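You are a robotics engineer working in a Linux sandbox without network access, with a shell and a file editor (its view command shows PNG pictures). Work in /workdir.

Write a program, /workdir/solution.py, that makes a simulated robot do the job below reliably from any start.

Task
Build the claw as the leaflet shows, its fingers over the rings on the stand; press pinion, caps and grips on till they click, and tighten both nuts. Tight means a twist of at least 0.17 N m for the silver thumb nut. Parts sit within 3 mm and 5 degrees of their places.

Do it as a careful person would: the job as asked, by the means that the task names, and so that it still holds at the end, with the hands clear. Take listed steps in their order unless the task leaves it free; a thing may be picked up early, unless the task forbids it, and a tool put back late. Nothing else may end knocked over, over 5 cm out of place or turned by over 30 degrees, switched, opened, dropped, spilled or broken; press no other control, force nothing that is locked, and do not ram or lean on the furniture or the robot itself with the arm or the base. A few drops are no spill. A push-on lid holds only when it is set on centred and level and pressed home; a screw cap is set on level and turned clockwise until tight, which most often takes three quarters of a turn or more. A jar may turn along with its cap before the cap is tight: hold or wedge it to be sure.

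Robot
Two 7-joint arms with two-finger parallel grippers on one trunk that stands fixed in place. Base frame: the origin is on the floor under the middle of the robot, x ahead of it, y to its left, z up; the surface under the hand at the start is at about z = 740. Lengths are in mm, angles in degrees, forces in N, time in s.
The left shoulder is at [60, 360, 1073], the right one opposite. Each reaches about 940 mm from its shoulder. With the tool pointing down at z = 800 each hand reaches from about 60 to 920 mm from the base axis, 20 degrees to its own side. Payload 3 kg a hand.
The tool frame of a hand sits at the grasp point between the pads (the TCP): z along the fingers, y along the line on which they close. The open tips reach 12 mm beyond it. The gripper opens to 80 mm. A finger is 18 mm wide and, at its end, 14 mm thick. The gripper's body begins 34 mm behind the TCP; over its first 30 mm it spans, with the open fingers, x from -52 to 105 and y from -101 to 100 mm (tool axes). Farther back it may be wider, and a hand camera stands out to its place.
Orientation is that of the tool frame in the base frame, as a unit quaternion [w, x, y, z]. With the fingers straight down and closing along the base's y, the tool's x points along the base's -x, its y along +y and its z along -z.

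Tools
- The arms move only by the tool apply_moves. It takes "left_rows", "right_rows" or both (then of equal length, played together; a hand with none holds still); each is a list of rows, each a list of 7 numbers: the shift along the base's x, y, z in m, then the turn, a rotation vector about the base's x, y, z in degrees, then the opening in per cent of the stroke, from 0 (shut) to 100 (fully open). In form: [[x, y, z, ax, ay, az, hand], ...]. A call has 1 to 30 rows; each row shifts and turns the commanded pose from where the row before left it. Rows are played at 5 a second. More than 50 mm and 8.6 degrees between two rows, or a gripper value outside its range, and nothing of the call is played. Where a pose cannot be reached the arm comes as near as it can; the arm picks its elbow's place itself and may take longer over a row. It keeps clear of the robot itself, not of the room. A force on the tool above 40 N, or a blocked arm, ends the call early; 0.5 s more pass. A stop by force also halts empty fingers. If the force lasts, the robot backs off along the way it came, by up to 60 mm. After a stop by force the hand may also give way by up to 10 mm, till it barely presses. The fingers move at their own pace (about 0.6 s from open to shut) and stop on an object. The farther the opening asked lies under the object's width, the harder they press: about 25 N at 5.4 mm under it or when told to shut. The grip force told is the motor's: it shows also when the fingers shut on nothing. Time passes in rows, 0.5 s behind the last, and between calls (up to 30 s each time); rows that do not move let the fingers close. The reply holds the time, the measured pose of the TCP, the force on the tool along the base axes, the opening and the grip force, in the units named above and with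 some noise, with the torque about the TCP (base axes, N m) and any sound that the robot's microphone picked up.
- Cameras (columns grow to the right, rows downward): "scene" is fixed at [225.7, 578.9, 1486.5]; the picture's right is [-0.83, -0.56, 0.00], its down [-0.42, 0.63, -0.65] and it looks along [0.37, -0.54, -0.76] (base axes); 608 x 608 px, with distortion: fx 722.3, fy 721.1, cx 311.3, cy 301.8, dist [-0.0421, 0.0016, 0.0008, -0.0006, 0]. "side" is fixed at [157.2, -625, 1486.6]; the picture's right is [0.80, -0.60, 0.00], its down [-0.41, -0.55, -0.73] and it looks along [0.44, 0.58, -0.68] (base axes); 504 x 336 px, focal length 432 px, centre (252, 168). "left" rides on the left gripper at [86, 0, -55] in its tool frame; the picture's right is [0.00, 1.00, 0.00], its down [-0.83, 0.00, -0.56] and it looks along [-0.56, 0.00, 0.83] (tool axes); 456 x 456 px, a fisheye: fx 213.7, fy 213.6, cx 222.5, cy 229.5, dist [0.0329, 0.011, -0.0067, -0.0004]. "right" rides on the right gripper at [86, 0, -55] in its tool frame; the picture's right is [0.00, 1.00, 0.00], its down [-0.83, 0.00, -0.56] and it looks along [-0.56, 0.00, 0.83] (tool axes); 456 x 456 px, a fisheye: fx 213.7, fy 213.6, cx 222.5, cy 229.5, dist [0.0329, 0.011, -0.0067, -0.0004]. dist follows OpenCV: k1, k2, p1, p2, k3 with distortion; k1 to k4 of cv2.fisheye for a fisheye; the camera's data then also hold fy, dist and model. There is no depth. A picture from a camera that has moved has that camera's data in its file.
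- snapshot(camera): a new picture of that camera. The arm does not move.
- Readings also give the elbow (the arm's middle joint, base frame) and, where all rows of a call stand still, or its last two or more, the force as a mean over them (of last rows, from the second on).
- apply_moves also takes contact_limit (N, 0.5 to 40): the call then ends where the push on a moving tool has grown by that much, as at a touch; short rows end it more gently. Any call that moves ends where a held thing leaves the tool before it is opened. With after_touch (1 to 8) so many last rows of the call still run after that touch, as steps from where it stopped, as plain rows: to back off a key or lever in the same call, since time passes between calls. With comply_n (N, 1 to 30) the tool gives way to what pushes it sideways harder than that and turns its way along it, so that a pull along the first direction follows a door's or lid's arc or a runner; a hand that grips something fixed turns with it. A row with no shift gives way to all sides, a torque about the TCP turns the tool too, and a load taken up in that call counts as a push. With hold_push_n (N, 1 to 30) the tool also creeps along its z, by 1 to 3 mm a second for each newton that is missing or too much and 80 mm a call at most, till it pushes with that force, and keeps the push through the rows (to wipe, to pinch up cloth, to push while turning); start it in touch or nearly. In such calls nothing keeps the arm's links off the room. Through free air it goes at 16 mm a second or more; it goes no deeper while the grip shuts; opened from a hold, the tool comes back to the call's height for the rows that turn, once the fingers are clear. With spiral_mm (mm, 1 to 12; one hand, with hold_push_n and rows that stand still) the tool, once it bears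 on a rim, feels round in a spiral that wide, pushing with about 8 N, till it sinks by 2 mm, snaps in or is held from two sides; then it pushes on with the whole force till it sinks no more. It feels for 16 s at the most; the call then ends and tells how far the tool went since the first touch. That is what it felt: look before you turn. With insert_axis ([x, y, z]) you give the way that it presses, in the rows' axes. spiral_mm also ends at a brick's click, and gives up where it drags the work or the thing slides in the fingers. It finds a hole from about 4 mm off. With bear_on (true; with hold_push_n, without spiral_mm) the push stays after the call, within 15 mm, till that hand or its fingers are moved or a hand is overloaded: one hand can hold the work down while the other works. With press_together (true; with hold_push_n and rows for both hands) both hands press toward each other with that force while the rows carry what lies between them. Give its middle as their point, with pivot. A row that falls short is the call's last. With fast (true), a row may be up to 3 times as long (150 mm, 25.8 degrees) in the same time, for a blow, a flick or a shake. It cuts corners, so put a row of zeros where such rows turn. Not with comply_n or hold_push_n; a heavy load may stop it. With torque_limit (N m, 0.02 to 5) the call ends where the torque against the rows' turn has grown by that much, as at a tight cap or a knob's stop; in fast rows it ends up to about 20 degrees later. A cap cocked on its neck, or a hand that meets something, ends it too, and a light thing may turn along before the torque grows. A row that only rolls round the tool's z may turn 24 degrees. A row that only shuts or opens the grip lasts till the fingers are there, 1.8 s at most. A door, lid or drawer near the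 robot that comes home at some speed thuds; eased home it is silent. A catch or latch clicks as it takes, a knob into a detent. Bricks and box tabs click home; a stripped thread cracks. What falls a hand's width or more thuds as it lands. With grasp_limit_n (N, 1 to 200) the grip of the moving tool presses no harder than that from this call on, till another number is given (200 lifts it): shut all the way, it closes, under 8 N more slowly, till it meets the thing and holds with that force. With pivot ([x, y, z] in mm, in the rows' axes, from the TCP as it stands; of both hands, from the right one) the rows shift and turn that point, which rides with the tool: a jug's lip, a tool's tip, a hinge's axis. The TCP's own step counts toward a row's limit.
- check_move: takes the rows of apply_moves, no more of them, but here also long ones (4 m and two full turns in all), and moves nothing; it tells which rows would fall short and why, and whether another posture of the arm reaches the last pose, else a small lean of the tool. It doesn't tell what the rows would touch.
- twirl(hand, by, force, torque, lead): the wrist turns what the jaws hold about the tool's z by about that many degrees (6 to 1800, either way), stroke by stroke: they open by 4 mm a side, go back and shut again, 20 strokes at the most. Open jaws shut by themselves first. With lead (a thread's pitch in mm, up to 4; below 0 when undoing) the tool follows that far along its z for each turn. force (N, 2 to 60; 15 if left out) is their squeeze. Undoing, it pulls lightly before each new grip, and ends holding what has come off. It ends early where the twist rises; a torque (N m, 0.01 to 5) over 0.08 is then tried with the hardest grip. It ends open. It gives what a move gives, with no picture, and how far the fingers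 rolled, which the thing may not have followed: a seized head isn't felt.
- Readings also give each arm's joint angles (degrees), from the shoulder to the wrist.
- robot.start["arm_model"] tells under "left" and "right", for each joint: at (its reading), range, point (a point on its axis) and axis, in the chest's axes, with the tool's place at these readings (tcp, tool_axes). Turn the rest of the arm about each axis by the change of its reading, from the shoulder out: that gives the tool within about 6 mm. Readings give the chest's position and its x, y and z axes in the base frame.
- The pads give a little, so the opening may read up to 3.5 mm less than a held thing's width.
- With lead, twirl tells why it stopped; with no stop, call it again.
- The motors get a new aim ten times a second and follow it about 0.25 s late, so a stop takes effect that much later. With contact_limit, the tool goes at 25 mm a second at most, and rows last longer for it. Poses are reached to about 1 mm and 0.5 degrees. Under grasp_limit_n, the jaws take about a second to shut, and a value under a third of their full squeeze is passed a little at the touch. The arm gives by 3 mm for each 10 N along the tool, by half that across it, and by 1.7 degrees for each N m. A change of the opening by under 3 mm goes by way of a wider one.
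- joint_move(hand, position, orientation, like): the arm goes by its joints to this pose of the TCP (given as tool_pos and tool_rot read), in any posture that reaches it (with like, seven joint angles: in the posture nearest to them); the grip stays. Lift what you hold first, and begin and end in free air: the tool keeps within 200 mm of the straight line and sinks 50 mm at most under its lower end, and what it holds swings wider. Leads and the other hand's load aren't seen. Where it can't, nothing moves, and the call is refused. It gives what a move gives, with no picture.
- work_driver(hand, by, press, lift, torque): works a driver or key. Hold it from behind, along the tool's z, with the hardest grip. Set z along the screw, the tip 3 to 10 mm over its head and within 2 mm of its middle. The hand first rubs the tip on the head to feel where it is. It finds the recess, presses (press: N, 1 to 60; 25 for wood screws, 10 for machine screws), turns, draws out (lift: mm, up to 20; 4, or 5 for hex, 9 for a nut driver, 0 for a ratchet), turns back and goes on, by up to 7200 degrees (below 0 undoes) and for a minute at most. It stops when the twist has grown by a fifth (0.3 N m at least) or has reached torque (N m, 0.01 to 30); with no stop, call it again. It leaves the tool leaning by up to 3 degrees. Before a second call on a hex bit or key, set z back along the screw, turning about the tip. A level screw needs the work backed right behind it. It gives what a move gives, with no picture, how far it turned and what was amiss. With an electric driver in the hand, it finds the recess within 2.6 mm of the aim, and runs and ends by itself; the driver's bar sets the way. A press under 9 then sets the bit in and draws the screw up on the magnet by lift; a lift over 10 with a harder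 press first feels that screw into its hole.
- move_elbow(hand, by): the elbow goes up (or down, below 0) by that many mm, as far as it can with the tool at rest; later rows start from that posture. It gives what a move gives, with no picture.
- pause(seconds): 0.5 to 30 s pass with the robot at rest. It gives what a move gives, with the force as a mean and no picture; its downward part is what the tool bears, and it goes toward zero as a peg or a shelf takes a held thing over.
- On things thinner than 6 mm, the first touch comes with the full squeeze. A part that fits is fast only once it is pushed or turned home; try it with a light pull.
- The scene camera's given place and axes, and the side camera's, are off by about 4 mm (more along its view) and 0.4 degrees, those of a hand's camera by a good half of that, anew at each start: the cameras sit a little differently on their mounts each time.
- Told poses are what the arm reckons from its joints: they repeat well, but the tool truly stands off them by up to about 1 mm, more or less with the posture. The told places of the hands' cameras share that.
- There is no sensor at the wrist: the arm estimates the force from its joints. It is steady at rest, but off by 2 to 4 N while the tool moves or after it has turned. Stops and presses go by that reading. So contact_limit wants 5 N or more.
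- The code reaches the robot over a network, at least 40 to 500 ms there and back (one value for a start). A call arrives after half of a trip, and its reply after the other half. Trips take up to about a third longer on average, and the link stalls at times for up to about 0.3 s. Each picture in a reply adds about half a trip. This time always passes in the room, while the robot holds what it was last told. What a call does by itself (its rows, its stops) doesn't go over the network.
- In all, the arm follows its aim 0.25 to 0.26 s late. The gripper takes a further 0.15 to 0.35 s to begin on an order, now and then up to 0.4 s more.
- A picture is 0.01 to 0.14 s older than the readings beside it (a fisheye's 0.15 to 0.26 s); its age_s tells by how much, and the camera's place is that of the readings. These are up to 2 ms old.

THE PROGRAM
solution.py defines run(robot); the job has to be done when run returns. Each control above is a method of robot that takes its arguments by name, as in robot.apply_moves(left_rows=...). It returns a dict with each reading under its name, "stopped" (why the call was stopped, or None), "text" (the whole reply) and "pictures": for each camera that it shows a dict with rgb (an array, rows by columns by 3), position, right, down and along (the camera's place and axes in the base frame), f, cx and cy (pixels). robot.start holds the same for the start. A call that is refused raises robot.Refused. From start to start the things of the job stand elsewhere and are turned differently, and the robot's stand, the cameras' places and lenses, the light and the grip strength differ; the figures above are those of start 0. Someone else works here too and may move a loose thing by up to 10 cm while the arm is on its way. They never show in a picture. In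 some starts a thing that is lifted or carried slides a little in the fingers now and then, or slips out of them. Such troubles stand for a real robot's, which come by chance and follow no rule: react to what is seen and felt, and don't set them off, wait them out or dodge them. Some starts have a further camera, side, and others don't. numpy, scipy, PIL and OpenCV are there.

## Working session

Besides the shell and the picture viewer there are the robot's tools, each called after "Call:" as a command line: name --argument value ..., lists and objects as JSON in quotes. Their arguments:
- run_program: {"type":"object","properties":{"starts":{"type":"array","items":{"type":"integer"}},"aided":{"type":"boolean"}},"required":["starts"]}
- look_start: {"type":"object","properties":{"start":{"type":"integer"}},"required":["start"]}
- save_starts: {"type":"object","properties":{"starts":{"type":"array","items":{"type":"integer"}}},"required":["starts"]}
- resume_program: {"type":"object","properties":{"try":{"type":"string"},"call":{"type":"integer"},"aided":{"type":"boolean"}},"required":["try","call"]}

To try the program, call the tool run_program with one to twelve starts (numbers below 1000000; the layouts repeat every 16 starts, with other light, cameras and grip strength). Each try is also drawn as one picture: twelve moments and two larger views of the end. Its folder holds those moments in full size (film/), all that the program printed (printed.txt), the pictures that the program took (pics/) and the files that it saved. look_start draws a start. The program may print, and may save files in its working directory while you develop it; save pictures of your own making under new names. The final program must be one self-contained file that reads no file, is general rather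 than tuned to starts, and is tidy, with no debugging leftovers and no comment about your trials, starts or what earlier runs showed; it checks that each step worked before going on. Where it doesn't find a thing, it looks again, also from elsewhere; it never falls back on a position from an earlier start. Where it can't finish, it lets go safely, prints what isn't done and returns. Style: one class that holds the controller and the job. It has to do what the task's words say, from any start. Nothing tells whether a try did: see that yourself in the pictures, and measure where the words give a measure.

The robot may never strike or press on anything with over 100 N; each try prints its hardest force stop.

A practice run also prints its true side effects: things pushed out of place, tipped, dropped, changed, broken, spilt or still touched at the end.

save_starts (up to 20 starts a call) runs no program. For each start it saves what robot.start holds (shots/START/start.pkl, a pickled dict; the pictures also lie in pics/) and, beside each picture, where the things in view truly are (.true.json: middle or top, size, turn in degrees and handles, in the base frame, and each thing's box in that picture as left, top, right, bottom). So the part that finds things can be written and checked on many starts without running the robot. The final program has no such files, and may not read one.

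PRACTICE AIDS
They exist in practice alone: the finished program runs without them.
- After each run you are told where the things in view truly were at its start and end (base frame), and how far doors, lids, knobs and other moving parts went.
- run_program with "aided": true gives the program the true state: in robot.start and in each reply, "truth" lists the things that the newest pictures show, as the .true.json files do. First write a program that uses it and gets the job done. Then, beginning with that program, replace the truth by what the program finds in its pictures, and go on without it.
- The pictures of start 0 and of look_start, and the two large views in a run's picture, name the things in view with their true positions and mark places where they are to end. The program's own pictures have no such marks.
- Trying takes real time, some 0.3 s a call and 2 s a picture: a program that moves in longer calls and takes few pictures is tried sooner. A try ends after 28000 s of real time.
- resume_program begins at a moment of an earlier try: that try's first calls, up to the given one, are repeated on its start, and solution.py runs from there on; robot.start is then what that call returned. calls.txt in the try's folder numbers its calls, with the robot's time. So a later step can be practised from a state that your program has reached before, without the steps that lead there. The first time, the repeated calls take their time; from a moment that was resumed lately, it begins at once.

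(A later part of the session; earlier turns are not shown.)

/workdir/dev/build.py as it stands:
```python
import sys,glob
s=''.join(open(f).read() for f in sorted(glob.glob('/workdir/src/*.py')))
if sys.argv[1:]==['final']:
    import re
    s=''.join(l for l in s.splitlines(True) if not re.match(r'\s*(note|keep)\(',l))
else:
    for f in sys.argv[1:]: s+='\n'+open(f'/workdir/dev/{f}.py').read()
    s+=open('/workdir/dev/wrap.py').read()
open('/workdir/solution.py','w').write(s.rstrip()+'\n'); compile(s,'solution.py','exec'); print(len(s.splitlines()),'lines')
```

```bash
cd /workdir; cat src/c_vision.py src/e_robot.py
```

```text
# ---------------------------------------------------------------- pictures

def project(lens, points):
    """Pixels of points given in the axes of a hand's fisheye camera."""
    aside = np.hypot(points[..., 0], points[..., 1]) + 1e-9
    angle = np.arctan2(aside, points[..., 2])
    scale = angle * np.polyval(np.r_[lens['dist'][::-1], 1], np.minimum(angle * angle, 2.5)) / aside
    return points[..., :2] * scale[..., None] * (lens['f'], lens['fy']) + (lens['cx'], lens['cy'])


def pixels(view, points):
    return project(view.lens, apply(inverse(view.camera), points))


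def sample(image, places, mode=cv2.INTER_LINEAR):
    return cv2.remap(image, places.astype(np.float32), None, mode, borderMode=cv2.BORDER_REPLICATE)


def in_sight(view, points):
    """Which points lie in the picture and are not behind the hand itself."""
    places = pixels(view, points)
    size = np.array(view.rgb.shape[1::-1])
    good = ((places > 5) & (places < size - 6)).all(-1)
    good &= np.linalg.norm(places - (view.lens['cx'], view.lens['cy']), axis=-1) < 1.1 * view.lens['f']
    eye = apply(inverse(view.tool), view.camera[:3, 3])
    rays = apply(inverse(view.tool), points) - eye + 1e-9
    half = view.width / 2
    blocks = [((-30, -105, -120), (21, 105, -31))]
    for side in (1, -1):
        blocks += [((-9.6, side * (half - 0.3), -5), (9.6, side * (half + 15), 11.8)),
                   ((-11.5, side * (half + 7), -14), (11.5, side * (half + 23), -3.5)),
                   ((-11.5, side * (half + 12), -35), (11.5, side * (half + 28), -13))]
    for corners in blocks:
        first, second = ((np.array(corner) - eye) / rays for corner in corners)
        enter, leave = np.minimum(first, second).max(-1), np.maximum(first, second).min(-1)
        good &= (enter > leave) | (enter > 1) | (leave < 0)
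    return good


def outline(view, shape, place, others=()):
    """The edges of a shape at this place that the view shows; others are (shape, place) that may hide them."""
    eye = view.camera[:3, 3]
    points, tangents, weight, ink = edges_seen(shape, apply(inverse(place), eye))
    world = apply(place, points)
    good = in_sight(view, world)
    for other, there in others:
        good &= ~covered(other, apply(inverse(there), world), apply(inverse(there), eye), 1.0)
    at = pixels(view, world[good])
    ahead = unit(pixels(view, apply(place, points[good] + 0.1 * tangents[good])) - at)
    return SimpleNamespace(view=view, points=points[good], at=at, across=ahead[:, ::-1] * (1, -1),
                           weight=weight[good], ink=ink[good])


def grain(image, floor):
    """Edge direction at each pixel as a doubled angle, of length near 1 wherever the edge is distinct."""
    image = cv2.GaussianBlur(np.log(image + 20), (0, 0), 0.7)
    gx, gy = (cv2.Scharr(image, cv2.CV_32F, *order, scale=1 / 32) for order in ((1, 0), (0, 1)))
    xx, yy, xy = (gx * gx).mean(2), (gy * gy).mean(2), (gx * gy).mean(2)
    power = xx + yy + 1e-12
    return np.dstack([xx - yy, 2 * xy]) / (power + floor * np.sqrt(power))[..., None]


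def doubled(normals):
    return np.stack([normals[:, 0] ** 2 - normals[:, 1] ** 2, 2 * normals[:, 0] * normals[:, 1]], -1)


def agreement(views, shape, place, shifts=np.zeros((1, 3)), others=()):
    """How well the pictures' edges follow the shape's, from 0 to 1, for each of these shifts of its place."""
    total, weight = np.zeros(len(shifts)), 5.0
    for view in views:
        seen = outline(view, shape, place, others)
        if len(seen.at):
            world = apply(place, seen.points)
            slopes = np.stack([pixels(view, world + axis) - seen.at for axis in np.eye(3)])
            field = sample(view.grain, seen.at + np.tensordot(shifts, slopes, 1))
            total += np.tensordot(field, doubled(seen.across) * seen.weight[:, None], 2)
            weight += seen.weight.sum()
    return total / weight


def search(views, shape, places, shifts, others=()):
    """The best shift of each of these places as (agreement, place), the best first."""
    found = []
    for place in places:
        scores = agreement(views, shape, place, shifts, others)
        found.append((scores.max(), pose(*shifts[scores.argmax()]) @ place))
    return sorted(found, key=lambda item: -item[0])


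def lattice(reach, step, first=(1, 0, 0), second=(0, 1, 0)):
    ticks = np.arange(-int(reach / step), int(reach / step) + 1) * step
    return (ticks[:, None, None] * np.array(first) + ticks[:, None] * np.array(second)).reshape(-1, 3)


def snap_to_edges(seen, reach):
    """Moves each outline point across its edge to the nearest clear step or stroke in the picture."""
    steps = np.arange(-reach - 4, reach + 4.01, 0.25)
    profile = sample(seen.view.rgb, seen.at[:, None] + seen.across[:, None] * steps[:, None], cv2.INTER_CUBIC)
    slope = 4 * np.sqrt((ndimage.gaussian_filter1d(profile, 2, axis=1, order=1) ** 2).mean(2))
    bend = -20 * ndimage.gaussian_filter1d(profile.mean(2), 4.5, axis=1, order=2, mode='nearest', truncate=6)
    answer = np.where(seen.ink[:, None] == 0, slope, bend * seen.ink[:, None])[:, 15:-15]
    steps, middle = steps[16:-16], answer[:, 1:-1]
    peaks = (middle > answer[:, :-2]) & (middle >= answer[:, 2:]) & (middle > 0)
    best = (peaks * middle * np.exp(-0.8 * (steps / reach) ** 2)).argmax(1)
    rows = np.arange(len(best))
    before, peak, after = (answer[rows, best + i] for i in range(3))
    offset = steps[best] + np.clip(0.125 * (before - after) / (before - 2 * peak + after - 1e-9), -0.25, 0.25)
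    seen.at = seen.at + seen.across * offset[:, None]
    parallel = (sample(seen.view.grain, seen.at[None])[0] * doubled(seen.across)).sum(1)
    parallel = np.where(seen.ink == 0, np.clip(parallel * 1.5, 0, 1), 1)
    seen.trust = peaks[rows, best] * parallel * peak ** 2 / (peak ** 2 + 16)


def refine(views, shape, place, slack, others=(), prior=None, frame=None):
    """Fits a shape to the pictures' edges, straying from the prior by about the slack (in the frame's six axes).

    Returns the place and the share of the outline that lies on an edge.
    """
    prior = place if prior is None else prior
    state = untwist(inverse(prior) @ place)
    local = np.eye(4) if frame is None else inverse(frame) @ prior
    strays = np.array([untwist(local @ twist(axis) @ inverse(local)) for axis in np.eye(6)]) / np.maximum(slack, 1e-3)
    stiffness, share = strays @ strays.T, 0.0
    for reach in (3, 2, 1.5, 1.25):
        found = [outline(view, shape, prior @ twist(state), others) for view in views]
        found = [seen for seen in found if len(seen.at)]
        if not found:
            break
        for seen in found:
            snap_to_edges(seen, reach)

        def misses(trial):
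            return np.concatenate([((pixels(seen.view, apply(prior @ twist(trial), seen.points)) - seen.at)
                                    * seen.across).sum(1) for seen in found])

        weight = np.concatenate([seen.weight for seen in found])
        trust = weight * np.concatenate([seen.trust for seen in found])
        miss = misses(state)
        slopes = np.stack([(misses(state + 0.01 * axis) - miss) / 0.01 for axis in np.eye(6)], 1)
        for _ in range(5):
            pull = slopes.T * trust / (1 + (miss / (0.3 * reach)) ** 2) / 0.5 ** 2
            step = -np.linalg.solve(pull @ slopes + stiffness, pull @ miss + stiffness @ state)
            state, miss = state + step, miss + slopes @ step
        share = (trust * np.exp(-(miss / 0.8) ** 2)).sum() / (weight.sum() + 3)
    return prior @ twist(state), share


def fit_held(view, kind, held):
    """The place in the tool of a part that was gripped so, and the share of its outline that lies on an edge."""
    shape, place, jaw_plane = SHAPES[kind], view.tool @ held, view.tool[:3, ::2].T
    if kind == 'pinion':
        place = search([view], shape, [place @ pose(yaw=yaw) for yaw in range(-8, 9)], lattice(0, 1))[0][1]
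    if PERIODS[kind] < 180:
        seen, share = refine([view], shape, place, (0.2, 0.2, 0.5, 0.3, 0.3, kind == 'pinion'))
        return inverse(view.tool) @ seen, share
    seen, share = refine([view], shape, place, (0.6, 0.3, 0.3, 0.3, 0.3, 1), frame=view.tool)
    tipped = [view.tool @ pose(z=8, pitch=pitch) @ pose(z=-8) @ held for pitch in range(-8, 9)]
    start = search([view], shape, tipped, lattice(3.5, 0.5, *jaw_plane))[0][1]
    slid, better = refine([view], shape, start, (2, 0.3, 2, 0.3, 3, 1), prior=place, frame=view.tool)
    if better > share + 0.04:
        seen, share = slid, better
    return inverse(view.tool) @ seen, share


def pad_edges(width):
    """Points on the edges of the dark jaw pads (tool axes), and a step off the pad from each."""
    points, outward = [], []
    for side in (1, -1):
        for start, end, off in (((9, 9, -2.5), (9, 9, 8.5), (0, 1, 0)), ((6, 8, -4.5), (-7, 8, -4.5), (0, 1, 0)),
                                ((9, 1, 10.6), (9, 7.5, 10.6), (0, 0, 1)),
                                ((-8.3, 1.5, -4.5), (-8.3, 6.5, -4.5), (-1, 0, 0))):
            points.append((np.linspace(start, end, 12) + (0.3, width / 2, -1.5)) * (1, side, 1))
            outward.append(np.tile(np.multiply(off, (1, side, 1)), (12, 1)))
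    return np.array(points), np.array(outward)


def fit_mount(views, mount):
    """Shifts the camera's mount, and turns it about the tool's z, till the pads lie as in the pictures."""
    image = cv2.GaussianBlur(np.mean([view.rgb.mean(2) for view in views], 0), (0, 0), 0.6)
    points, outward = pad_edges(np.mean([view.width for view in views]))

    def moved(state):
        return pose(yaw=state[3]) @ mount @ pose(*state[:3])

    def places(state, where=points):
        return project(views[0].lens, apply(inverse(moved(state)), where))

    state = np.zeros(4)
    across = unit(np.gradient(places(state), axis=1))[..., ::-1] * (1, -1)
    across *= np.sign((across * (places(state, points + outward) - places(state))).sum(-1, keepdims=True))
    across = across.reshape(-1, 2)
    shifts = np.mgrid[-7:7.1:0.5, -7:7.1:0.5, -12:12.1:1].reshape(3, -1).T
    at = project(views[0].lens, apply(inverse(mount), points.reshape(-1, 3)) - shifts[:, None])
    contrast = np.log((sample(image, at + 1.2 * across) + 10) / (sample(image, at - 1.2 * across) + 10))
    state[:3] = shifts[np.minimum(contrast, 0.6).sum(1).argmax()]
    steps = np.arange(-1.5, 1.51, 0.125)
    for _ in range(4):
        at = places(state).reshape(-1, 2)
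        line = at[:, None] + across[:, None] * steps[:, None]
        rise = np.subtract(*(sample(image, line + half * across[:, None], cv2.INTER_CUBIC) for half in (0.5, -0.5)))
        top = np.maximum(rise - 0.75 * rise.max(1, keepdims=True), 0)
        offset = top @ steps / (top.sum(1) + 1e-6)
        weight = np.clip(rise.max(1) / 10, 0, 1) / np.sqrt(1 + (offset / 0.5) ** 2)
        slopes = np.stack([((places(state + 0.01 * axis).reshape(-1, 2) - at) * across).sum(1) / 0.01
                           for axis in np.eye(4)], 1)
        state += np.linalg.lstsq(slopes * weight[:, None], offset * weight, rcond=None)[0]
    return moved(state)


def tune_mount(views, mount, stand):
    """Corrects the mount till all views put the stand in one level place; returns the mount and that place."""
    seen = []
    for view in views:
        place = search([view], SHAPES['stand'], [stand], lattice(6, 0.5))[0][1]
        seen.append(inverse(view.camera) @ refine([view], SHAPES['stand'], place, (3, 3, 3, 1, 1, 3))[0])

    def misses(state):
        apart = [untwist(inverse(stand @ pose(*state[6:])) @ view.tool @ twist(state[:6]) @ mount @ local)
                 for view, local in zip(views, seen)]
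        return np.append(np.divide(apart, (0.15, 0.15, 0.3, 0.1, 0.1, 0.1)), state[:6] / (0.3, 0.3, 0.01, 1, 1, 0.01))

    state = least_squares(misses, np.zeros(10)).x
    return twist(state[:6]) @ mount, stand @ pose(*state[6:])

# ---------------------------------------------------------------- the arms

HANDS = {'left': 1, 'right': -1}
DOWN = pose(pitch=180)
MOUNT = pose(85.6, 0, -54.7, pitch=-34.25) @ pose(yaw=90)


def pointing(x, y, z, yaw=0.0, tilt=0.0):
    """A tool pose: fingers down, the camera toward the robot at yaw 0, and lowered by the tilt."""
    return pose(x, y, z, yaw, -tilt) @ DOWN


def raised(tool, by):
    return pose(z=by) @ tool


def shoulder(hand):
    return np.array([60, 360 * HANDS[hand], 1073])


def coordinates(hand, tool):
    """A tool pose as position, lean (a level rotation vector) and yaw, the yaw unwound as the wrist's joint has it."""
    axis = tool[:3, 2]
    tip = np.r_[unit(np.array([axis[1], -axis[0]])) * np.degrees(np.arccos(np.clip(-axis[2], -1, 1))), 0]
    middle = mid_yaw(hand, tool)
    yaw = heading(twist(np.r_[0, 0, 0, -tip]) @ tool @ DOWN)
    return np.r_[tool[:3, 3], tip[:2], middle + wrap(yaw - middle)]


def from_coordinates(values):
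    return twist(np.r_[values[:5], 0]) @ pose(yaw=values[5]) @ DOWN


def bearing(hand, tool):
    x, y, _ = apply(tool, (0, 0, -207)) - shoulder(hand)
    return np.degrees(np.arctan2(y, x))


def mid_yaw(hand, tool):
    """The yaw at which the wrist is in the middle of its roll."""
    return bearing(hand, tool) - 45 * HANDS[hand]


def spare_reach(hand, tool):
    """How much farther the arm could stretch at this pose."""
    x, y, z = (shoulder(hand) - tool[:3, 3]) @ tool[:3, :3]
    return 719 - np.hypot(np.hypot(x, y) - 88, z + 207)


def block(x0, x1, y0, y1, z0, z1, step):
    """Points on the faces of a box."""
    ticks = [np.linspace(low, high, int(abs(high - low) / step) + 2) for low, high in ((x0, x1), (y0, y1), (z0, z1))]
    points = np.stack(np.meshgrid(*ticks, indexing='ij'), -1)
    skin = np.ones(points.shape[:3], bool)
    skin[1:-1, 1:-1, 1:-1] = False
    return points[skin]


JAW = np.vstack([block(-9, 9, 0, 14, -4.5, 12, 3)]
                + [block(-11, 11, out - 10, out, z - 2, z, 3.5) for z, out in ((-8, 17), (-13, 21), (-19, 26), (-27, 28))])
PALM = np.vstack([block(-30, 23, -106, 106, -64, -31, 6), block(-55, -27, -20, 20, -64, -39, 6),
                  block(20, 111, -20, 20, -80, -44, 6), block(-45, 45, -100, 100, -100, -70, 20)])
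WRIST = 60 * unit(block(-1, 1, -1, 1, -1, 0, 0.25))


def clearance(hand, tool, things, width=70, margin=10, spare=0.5):
    """The least distance from the table and from things of a hand whose jaws shut by the margin onto this width."""
    wrist = np.r_[88 * unit(apply(inverse(tool), shoulder(hand))[:2]), -207]
    palm = np.vstack([apply(tool, PALM), WRIST + apply(tool, wrist)])
    height = palm[:, 2].min() - TABLE
    if height < 0:
        return height
    jaw = JAW * (1 + (spare - 0.5) / 9, 1, 1)
    jaw[:, 1] += width / 2 + np.interp(JAW[:, 1], (0, 14), (1.7, margin / 2 + spare))
    return min(height, gap(np.vstack([apply(tool, jaw), apply(tool, jaw * (1, -1, 1)), palm]), things))


def strain(hand, tool):
    """A cost that grows toward the end of the arm's reach and of the wrist's roll, and on the other arm's side."""
    stretch, across = spare_reach(hand, tool), -tool[1, 3] * HANDS[hand]
    if stretch < 2 or across > 220:
        return np.inf
    roll = abs(coordinates(hand, tool)[5] - mid_yaw(hand, tool))
    if roll > 156:
        return np.inf
    return max(25 - stretch, 0) ** 2 / 50 + roll / 80 + max(roll - 124, 0) / 6 + max(across - 60, 0) / 30


def in_reach(hand, tool):
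    """The pose drawn toward the shoulder as far as the arm needs it."""
    return pose(*polar(min(spare_reach(hand, tool) - 15, 0), bearing(hand, tool))) @ tool


def grasps(kind, place, fitting):
    """The ways to take a part that lies at this place, for fitting it or just for moving it: (cost, tool, width)."""
    upright = lean(place) < 4
    floor = apply(place, SHAPES[kind].points)[:, 2].min()
    for spot in HOLDS[kind]:
        if fitting and (spot.cost is None or not upright):
            continue
        x, y, z = apply(place, (spot.x, spot.y, (spot.low + spot.high) / 2))
        if spot.yaw is not None:
            across = (place @ pose(yaw=spot.yaw))[:3, 1]
            yaws = np.degrees(np.arctan2(-across[0], across[1])) + np.array([0, 180] if abs(across[2]) < 0.5 else [])
        elif abs(place[2, 2]) > 0.85:
            yaws = heading(place) + np.arange(0, 360, 12)
        else:
            yaws = np.degrees(np.arctan2(place[1, 2], place[0, 2])) + np.array([0, 180])
        low = place[2, 3] + spot.low if upright else max(floor + 1.3, z - 6)
        top = place[2, 3] + spot.high if upright else z + 4
        own = spot.cost if fitting else np.hypot(*(SHAPES[kind].centre[:2] - (spot.x, spot.y))) / 6 + 15 * (spot.width < 8)
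        tilts = [0] if fitting and kind == 'nut' else range(-50, 51, 5)
        for tilt, roll, up in product(tilts, [0] if fitting else (0, -6, 6, -12, 12), (0, 2.2, 3.5, 6)):
            slant = abs(np.sin(np.radians(roll)))
            lost = up + slant * (spot.width + 16)
            bite = top - low - lost
            corner = 12 * np.cos(np.radians(tilt)) + 9 * abs(np.sin(np.radians(tilt))) + slant * (spot.width / 2 + 17)
            cost = own + abs(tilt) / 4 + tilt / 10 + tilt ** 2 / 100 + 12 * lost / max(bite, 1)
            for back, yaw in enumerate(yaws if bite > (4 if fitting else 2.3) else ()):
                tool = pose(x, y, low + up + corner, yaw, -tilt, roll) @ pose(y=-roll / 5.7) @ DOWN
                crooked = 30 * abs(tool[:3, 1] @ place[:3, 2])
                yield cost + crooked + 4 * (fitting and back and PERIODS[kind] == 360), tool, spot.width


# Ways for the jaws to stand round a part, the tightest last: cost, margin, room to spare and the clearance due.
TAKING = [(0, 10, 2.5, 0.9), (1, 6, 2.5, 0.9), (5, 3.6, 2.5, 0.9), (8, 6, 0.5, 0.9), (12, 3.6, 0.5, 0.9)]
LEAVING = [(0, 10, 0.5, 0.9), (2, 6, 0.5, 0.9), (6, 3.6, 0.5, 0.9)]
BRUSHING = [(2, 2.4, 0.5, -1.5)]


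def room(hand, tool, width, things, choices):
    """The cost and the opening with which the jaws are clear of things round a part of this width."""
    def clear(choice):
        return clearance(hand, tool, things, width, *choice[1:3]) > choice[3]

    if not clear(choices[-1]):
        return np.inf, None
    cost, margin, _, _ = next(filter(clear, choices))
    return cost, width + margin


def alike(tool, other):
    """Whether two tool poses put the jaws in much the same place."""
    return np.linalg.norm(apply(tool - other, (0, 0, 10))) < 6 and abs(tool[:3, 1] @ other[:3, 1]) > 0.9


def plan_carry(part, goals, around, there, focus, misses):
    """The cheapest way to take a part from among the things around it and, with goals, to set it at one of them."""
    best = SimpleNamespace(cost=np.inf)
    for (own, tool, width), hand in product(sorted(grasps(part.kind, part.place, bool(goals)), key=lambda item: item[0]), HANDS):
        if own >= best.cost:
            break
        cost = own + strain(hand, tool) + 15 * sum(alike(tool, miss) for miss in misses)
        if cost >= best.cost:
            continue
        grasp = inverse(part.place) @ tool
        extra, opening = room(hand, tool, width, around, TAKING)
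        plan = SimpleNamespace(part=part, hand=hand, grasp=grasp, width=width, opening=opening, release=width + 10)
        if not goals:
            plan.cost = cost + extra + min(lean(pointing(0, 0, 0, 0, tilt) @ inverse(grasp)) for tilt in range(-45, 26, 5))
            best = min(best, plan, key=lambda item: item.cost)
        for turn, goal in goals.items() if cost + extra < best.cost else ():
            end = goal @ grasp
            total = cost + extra + strain(hand, end) + np.linalg.norm((end @ MOUNT)[:2, 3] - focus[:2]) / 60
            if total < best.cost:
                more, release = room(hand, end, width, there, LEAVING + BRUSHING * (part.kind == 'servo'))
                if total + more < best.cost:
                    best = SimpleNamespace(**vars(plan) | dict(cost=total + more, turn=turn, release=release))
    return best


def plan_rest(hand, kind, held, opening, spot, yaw):
    """The tool pose that lays a held part on the table at this spot, as upright as it can and at about this yaw."""
    points = apply(held, SHAPES[kind].points)
    hull = np.vstack([points, JAW + (0, opening / 2, 1), PALM])
    found = []
    for turn, tilt in product(range(0, 360, 15), np.arange(-50, 51, 2.5)):
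        tool = pointing(0, 0, 0, turn, tilt)
        x, y, _ = spot - apply(tool @ held, SHAPES[kind].centre)
        tool = pose(x, y, TABLE - apply(tool, hull)[:, 2].min()) @ tool
        fall = apply(tool, points)[:, 2].min() - TABLE
        askew = abs(wrap(heading(tool @ held) - yaw, max(PERIODS[kind], 1)))
        found.append((lean(tool @ held) + 2 * fall + askew / 20 + strain(hand, tool), tool))
    return min(found, key=lambda item: item[0])[1]


def plan_reach(place, yaws, things, width):
    """The hand and the tool pose that most easily bring the fingertips to this place, at one of these yaws."""
    found = []
    for hand, yaw, tilt in product(HANDS, yaws, range(-36, 37, 9)):
        tool = raised(place @ pointing(0, 0, 0, yaw, tilt) @ pose(z=-12), abs(tilt) / 6)
        cramped = max(-clearance(hand, tool, things, width), 0)
        found.append((abs(tilt) / 3 + strain(hand, tool) + 10 * cramped, hand, tool))
    return min(found, key=lambda item: item[0])[1:]
```

```bash
cd /workdir; cat src/d_table.py; cat dev/x3.py dev/wrap.py dev/lg.sh; cd dev; python build.py x3
```

```text
# ---------------------------------------------------------------- the table from above

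TABLE = 740.0
DECK = TABLE + 48
CORNER = np.array([260, -720])
SIZE = (800, 1440)


def whiten(views):
    """Gives each view the gain that turns the table's wood to a grey of 1."""
    for hand in {view.hand for view in views}:
        own = [view for view in views if view.hand == hand]
        colours = np.vstack([cv2.blur(view.rgb, (5, 5))[30:260:5, 120:340:5].reshape(-1, 3) for view in own]) + 1
        tints = np.log(colours[:, ::2] / colours[:, 1:2])
        warm = (tints[:, 0] - tints[:, 1] > 0.05) & (colours[:, 1] > 50)
        wood = np.median(colours[warm, 1]) * np.exp(np.insert(np.median(tints[warm], 0), 1, 0))
        for view in own:
            view.wood = wood


def from_above(views, heights):
    """The views blended on a surface, a pixel to the mm: its tints, and the grain of its edges."""
    ground = level(np.mgrid[3.5:SIZE[0]:8, 3.5:SIZE[1]:8].reshape(2, -1).T + CORNER, np.min(heights))
    ground = ground.reshape(SIZE[0] // 8, -1, 3)
    above = np.broadcast_to(np.float32(heights - np.min(heights)), SIZE)
    total = np.full(SIZE + (6,), 1e-12, np.float32) * np.float32((1, 1, 1, 0, 0, 1))
    for view in views:
        steep = unit(view.camera[:3, 3] - ground)[..., 2]
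        steep *= (steep > 0.55) & ndimage.binary_erosion(in_sight(view, ground))
        for rows, columns in ndimage.find_objects(np.uint8(steep > 0)):
            fine = np.s_[8 * rows.start:8 * rows.stop, 8 * columns.start:8 * columns.stop]
            low, high = (pixels(view, ground[rows, columns] + (0, 0, z)) for z in (0, 1))
            places, slopes, share = (cv2.resize(np.float32(item), None, fx=8, fy=8)
                                     for item in (low, high - low, steep[rows, columns] ** 14))
            image = sample(view.rgb, places + slopes * above[fine][..., None])
            layers = [image / np.float32(view.wood), grain(image, 0.02), np.ones_like(share)]
            total[fine] += np.dstack(layers) * share[..., None]
    total /= total[..., 5:]
    return SimpleNamespace(tints=tint(cv2.blur(total[..., :3], (3, 3))), grain=total[..., 3:5] * np.float32((-1, 1)))


def tint(colours):
    """Redness, blueness and lightness, as logarithms."""
    red, green, blue = np.moveaxis(np.log(np.maximum(colours, 0) + 0.08), -1, 0)
    return np.stack([red - green, blue - green, (red + green + blue) / 3], -1)


def likeness(tints, kind):
    colour, spread = np.float32(COLOURS[kind])
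    return np.exp(-0.5 * (((tints - colour) / spread) ** 2).sum(-1))


def nearest(views, point, count):
    """The views that show this point from closest by."""
    seeing = [view for view in views if in_sight(view, np.array([point]))[0]]
    return sorted(seeing, key=lambda view: np.linalg.norm(view.camera[:3, 3] - point))[:count]


def paint(canvas, polygon, value):
    cv2.fillPoly(canvas, [np.round((polygon[:, 1::-1] - CORNER[::-1]) * 16).astype(np.int32)], value, shift=4)


def best_rectangle(weights, length, width, yaws):
    """The place of the rectangle that holds most of the weights and has least of them round it."""
    small = cv2.resize(weights.astype(np.float32), None, fx=0.25, fy=0.25, interpolation=cv2.INTER_AREA)
    cells = level(np.mgrid[-45:46, -45:46].reshape(2, -1).T * 4, 0)
    found = []
    for yaw in yaws:
        outside = (np.abs(apply(pose(yaw=-yaw), cells)[:, :2]) - (length / 2, width / 2)).max(1)
        sums = cv2.filter2D(small, -1, ((outside < 0) * 2.0 - (outside < 12)).reshape(91, 91))
        x, y = np.array(np.unravel_index(sums.argmax(), sums.shape)) * 4 + 1.5 + CORNER
        found.append((sums.max(), pose(x, y, TABLE, yaw)))
    return max(found, key=lambda item: item[0])[1]


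def find_trays(views):
    """The two trays, as (shape, place)."""
    tints, trays = from_above(views, TABLE + 7).tints, []
    for kind in ('blue tray', 'dark tray'):
        place = best_rectangle(likeness(tints, kind), 246, 218, range(-90, 90, 3))
        close = nearest(views, place[:3, 3], 4)
        place = search(close, SHAPES[kind], [place @ pose(yaw=yaw) for yaw in (-1, 0, 1)], lattice(3, 1))[0][1]
        trays.append((SHAPES[kind], refine(close, SHAPES[kind], place, (3, 3, 0, 0, 0, 2))[0]))
    return trays


def find_stand(views, trays):
    """The place of the stand, and the share of its outline that was seen."""
    dark = likeness(from_above(views, DECK).tints, 'stand')
    for _, place in trays:
        paint(dark, apply(place, level(box(-140, 140, -125, 125), 0)), 0)
    middle = best_rectangle(dark, 150, 116, range(-45, 46, 3))
    close = nearest(views, middle[:3, 3], 3)
    places = [middle @ pose(yaw=yaw) @ pose(-13, 0, DECK - TABLE) for yaw in np.arange(-7.5, 8, 0.75)]
    place = search(close, SHAPES['stand'], places, lattice(16, 1))[0][1]
    return refine(close, SHAPES['stand'], place, (3, 3, 0, 0, 0, 2))


def find_leaflet(views, stand):
    """The middle of the leaflet's foot, which is where the paper begins beyond the stand."""
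    tints = from_above(views, TABLE).tints
    paper = np.minimum(tints[..., 2], 0.6) + 2 * np.minimum(tints[..., 1] - tints[..., 0], 0.15)
    grid = np.stack(np.meshgrid(np.arange(150, 330), np.arange(-380, 381, 4), [0], indexing='ij'), -1)[:, :, 0]
    found = []
    for yaw in np.arange(-12, 12.1, 0.5):
        frame = pose(*stand[:2, 3], TABLE, yaw)
        strip = sample(paper, (apply(frame, grid)[..., :2] - CORNER)[..., ::-1])
        rise = ndimage.uniform_filter1d(np.clip(strip[4:] - strip[:-4], -0.3, 0.3), 105, axis=1, mode='constant')
        row, column = np.unravel_index(rise.argmax(), rise.shape)
        found.append((rise.max(), frame @ pose(*grid[row + 2, column])))
    return max(found, key=lambda item: item[0])[1]


def cells_of(points):
    return tuple(np.moveaxis(np.clip(points[..., :2] - CORNER + 0.5, 0, np.array(SIZE) - 1).astype(int), -1, 0))


def relief_of(things):
    """The heights of the table and of upright things on it."""
    relief = np.full(SIZE, TABLE, np.float32)
    tops = [apply(place, level(body.outline, body.high)) for shape, place in things for body in shape.prisms]
    for top in sorted(tops, key=lambda points: points[0, 2]):
        paint(relief, top, top[0, 2])
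    return relief


def lyings(relief, kind, place):
    """The ways in which the part may lie here: flat on most of the ground under it, or over a step in it."""
    centre, points = apply(place, SHAPES[kind].centre), apply(place, SHAPES[kind].points)
    lifts, low = relief[cells_of(points)] - points[:, 2], points[:, 2].min()
    found = [pose(z=np.percentile(relief[cells_of(points[points[:, 2] < low + 1.5])], 50, method='nearest') - low) @ place]
    faces = ConvexHull(np.vstack([np.c_[(points - centre)[:, :2], lifts], (0, 0, lifts.min() - 50)])).equations
    faces = faces[faces[:, 2] > 0.75]
    for spot in ((0, 0), (3, 0), (-3, 0), (0, 3), (0, -3))[:5 * len(faces)]:
        x, y, z, offset = faces[((faces[:, :2] @ spot + faces[:, 3]) / faces[:, 2]).argmax()]
        tip = unit(np.array([-y, x, 0])) * np.degrees(np.arccos(min(z, 1)))
        lying = twist(np.r_[centre - (0, 0, offset / z), tip]) @ pose(*-centre) @ place
        if all(np.abs(untwist(inverse(other) @ lying)).max() > 1.5 for other in found):
            found.append(lying)
    return found


def inside_of(kind):
    """Points just under the top of a part's main body, beside the label if it has one."""
    body = SHAPES[kind].prisms[0]
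    points = np.argwhere(body.depth[::6, ::6] > (0 if kind == 'pinion' else 2)) * 6 * SHAPES[kind].cell + body.corner
    return level(points[(points[:, 0] > -2) | (kind != 'servo')], body.high - 2)


def colour_match(views, kind, place):
    """How much of the part's silhouette has the part's colour, from 0 to 1."""
    points = apply(place, inside_of(kind))
    likes = [likeness(tint(sample(view.rgb, pixels(view, points)[None])[0] / view.wood), kind)[in_sight(view, points)]
             for view in views]
    return np.mean(np.concatenate(likes + [[0]]) > 0.08)


def sightings(layer, kind, rest, allowed, count):
    """Places where the table, seen from above, shows the part's colour and its outline in this resting pose."""
    points, tangents, _, _ = edges_seen(SHAPES[kind], apply(inverse(rest), (0, 0, 1e4)))
    points, tangents, inner = apply(rest, points), tangents @ rest[:3, :3].T, apply(rest, inside_of(kind))
    height = 2 * round(np.percentile(points[:, 2], 60) / 2)
    some = np.flatnonzero(np.abs(points[:, 2] - height) < 5)
    some = some[::len(some) // 70 + 1]
    top = layer(height)
    grains, colour = top.grain.view(np.complex64)[..., 0], np.minimum(1.5 * likeness(top.tints, kind) ** 0.5, 1)
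    radius = np.linalg.norm(points[:, :2], axis=1).max()
    period = max(PERIODS[kind], 1) if abs(rest[2, 2]) > 0.99 else 360
    yaws = np.arange(0, period, min(130 / radius, 9 if period > 36 else 4))
    gate = (cv2.blur(colour, (11, 11)) * cv2.blur(np.abs(grains), (int(radius) + 8,) * 2) ** 0.5 * allowed).ravel()
    middles = np.flatnonzero(gate > 0.1)
    middles = np.sort(middles[np.argsort(-gate[middles])[:min(500000 // len(yaws), 80000)]])

    def under(image, offsets):
        return image.take(middles[:, None] + np.round(offsets[:, :2]).astype(int) @ (SIZE[1], 1), mode='clip')

    scores = []
    for yaw in yaws:
        wanted = doubled(apply(pose(yaw=yaw + 90), tangents[some])) @ (1, -1j)
        edges = (under(grains, apply(pose(yaw=yaw), points[some])) @ np.complex64(wanted / np.abs(wanted).sum())).real
        filled = under(colour, apply(pose(yaw=yaw), inner[::len(inner) // 24 + 1])).mean(1)
        scores.append((edges + (0.5 if kind == 'pinion' else 0.02)) * filled ** 2)
    scores, middles, places = np.array(scores), np.stack(np.unravel_index(middles, SIZE), -1) + CORNER, []
    while len(places) < count and scores.max(initial=0) > 0.05:
        turn, best = np.unravel_index(scores.argmax(), scores.shape)
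        places.append(pose(*middles[best], 0, yaws[turn]) @ rest)
        scores[np.ix_(np.abs(wrap(yaws - yaws[turn], period)) < 90,
                      np.linalg.norm(middles - middles[best], axis=1) < max(10, 0.7 * radius))] = 0
    return places


def fit_part(views, relief, kind, rest, reach):
    """Fits a part that lies within this reach of a resting pose. Its score runs from 0 to 1."""
    shape, fits = SHAPES[kind], []
    turn = 5 if PERIODS[kind] or abs(rest[2, 2]) < 0.99 else 0
    for tipped, place in enumerate(lyings(relief, kind, rest)):
        places = [place @ pose(yaw=yaw) for yaw in (range(-18, 18, 3) if kind == 'pinion' else [0])]
        start = search(views, shape, places, lattice(reach, 0.5))[0][1]
        slack = (3, 3, 0.5, 2, 2, turn) if lean(place @ inverse(rest)) > 1 else (3, 3, 0, 0, 0, turn)
        fitted, share = refine(views, shape, start, slack, frame=pose(*apply(start, shape.centre)))
        turned = pose(yaw=heading(fitted @ inverse(place))) @ rest
        fits.append(SimpleNamespace(kind=kind, place=fitted, share=share * (0.9 if tipped else 1), moves=0,
                                    rest=pose(*apply(fitted, shape.centre) - apply(turned, shape.centre)) @ turned))
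    part = max(fits, key=lambda fit: fit.share)
    part.score = part.share * colour_match(views, kind, part.place) ** 0.5 * (1 if lean(rest) < 1 else 0.8)
    return part


def find_parts(views, relief, wanted, floor, upright):
    """All that may be a wanted part on ground of about this height; upright leaves out those that lie otherwise."""
    layer = cache(lambda height: from_above(views, np.clip(relief, floor, floor + 4) + height))
    allowed, found = (relief >= floor) & (relief < floor + 12.3), []
    for kind, count in wanted.items():
        for rest in RESTS[kind][:1 if upright else None]:
            for place in sightings(layer, kind, rest, allowed, count + 4):
                close = nearest(views, apply(place, SHAPES[kind].centre) + (0, 0, floor), 4)
                close = [view for view in close if view.hand == close[0].hand]
                found.append(fit_part(close[:3], relief, kind, place, 2.5))
    return found


def solids(parts, frame=np.eye(4)):
    return [(SHAPES[part.kind], frame @ part.place) for part in parts]

LIMIT = 1700
def run(robot):
    b = ClawBuilder(robot)
    b.build()
    note('END', b.done)
    robot.snapshot(camera='scene')
    keep('final', [v.tool for v in b.overlooks(b.nearer_hand())])
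    place, share = find_stand(b.sweep(SWEEPS[0]), b.trays)
    note('refound', untwist(inverse(b.stand) @ place), share)


# ======== development only
import pickle as _pickle, time as _time
np.set_printoptions(suppress=True, linewidth=220, precision=2)
_LOG = open('log.txt', 'w')
_PKL = open('calls.pkl', 'wb')
_N = [0, 0.0]
def note(*a):
    print(f'[{_N[0]} {_N[1]:.0f}s]', *[round(float(x), 2) if isinstance(x, (float, np.floating)) else x for x in a], file=_LOG, flush=True)
def keep(tag, thing):
    _pickle.dump(dict(n=_N[0], name='keep', tag=tag, thing=thing), _PKL); _PKL.flush()
class _Enough(Exception): pass
class _Spy:
    def __init__(s, r):
        s._r = r; s.start = r.start; s.Refused = r.Refused
        _pickle.dump(dict(n=0, name='start', args={}, reply=dict(r.start)), _PKL)
    def __getattr__(s, name):
        def f(**kw):
            _N[0] += 1
            if _N[1] > globals().get('LIMIT', 1e9): raise _Enough()
            try: r = getattr(s._r, name)(**kw)
            except s._r.Refused as e: note('REFUSED', name, str(e)[:300]); raise
            _N[1] = r.get('time', _N[1])
            _pickle.dump(dict(n=_N[0], name=name, args=kw, reply=dict(r)), _PKL); _PKL.flush()
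            if r.get('stopped') and 'as much as was asked' not in r['stopped']: note('STOPPED', r['stopped'][:300])
            return r
        return f
_run = run
def run(robot):
    t = _time.process_time()
    try: _run(_Spy(robot))
    except _Enough: print('time limit')
    finally: note('cpu', _time.process_time() - t)
#!/bin/bash
# lg.sh run start from to [grep]
awk -v a=$3 -v b=$4 '{n=substr($1,2)+0} n>=a&&n<=b' /workdir/runs/$(printf %03d $1)_start$2/log.txt | grep -E "${5:-.}" | sed -E 's/^\[([0-9]+) [0-9]+s\]/\1/; s/(\.[0-9])[0-9]([] ])/\1\2/g; s/-?0\. /0 /g; s/\[ +/[/g' | tr -s ' ' | cut -c1-150
1737 lines
```

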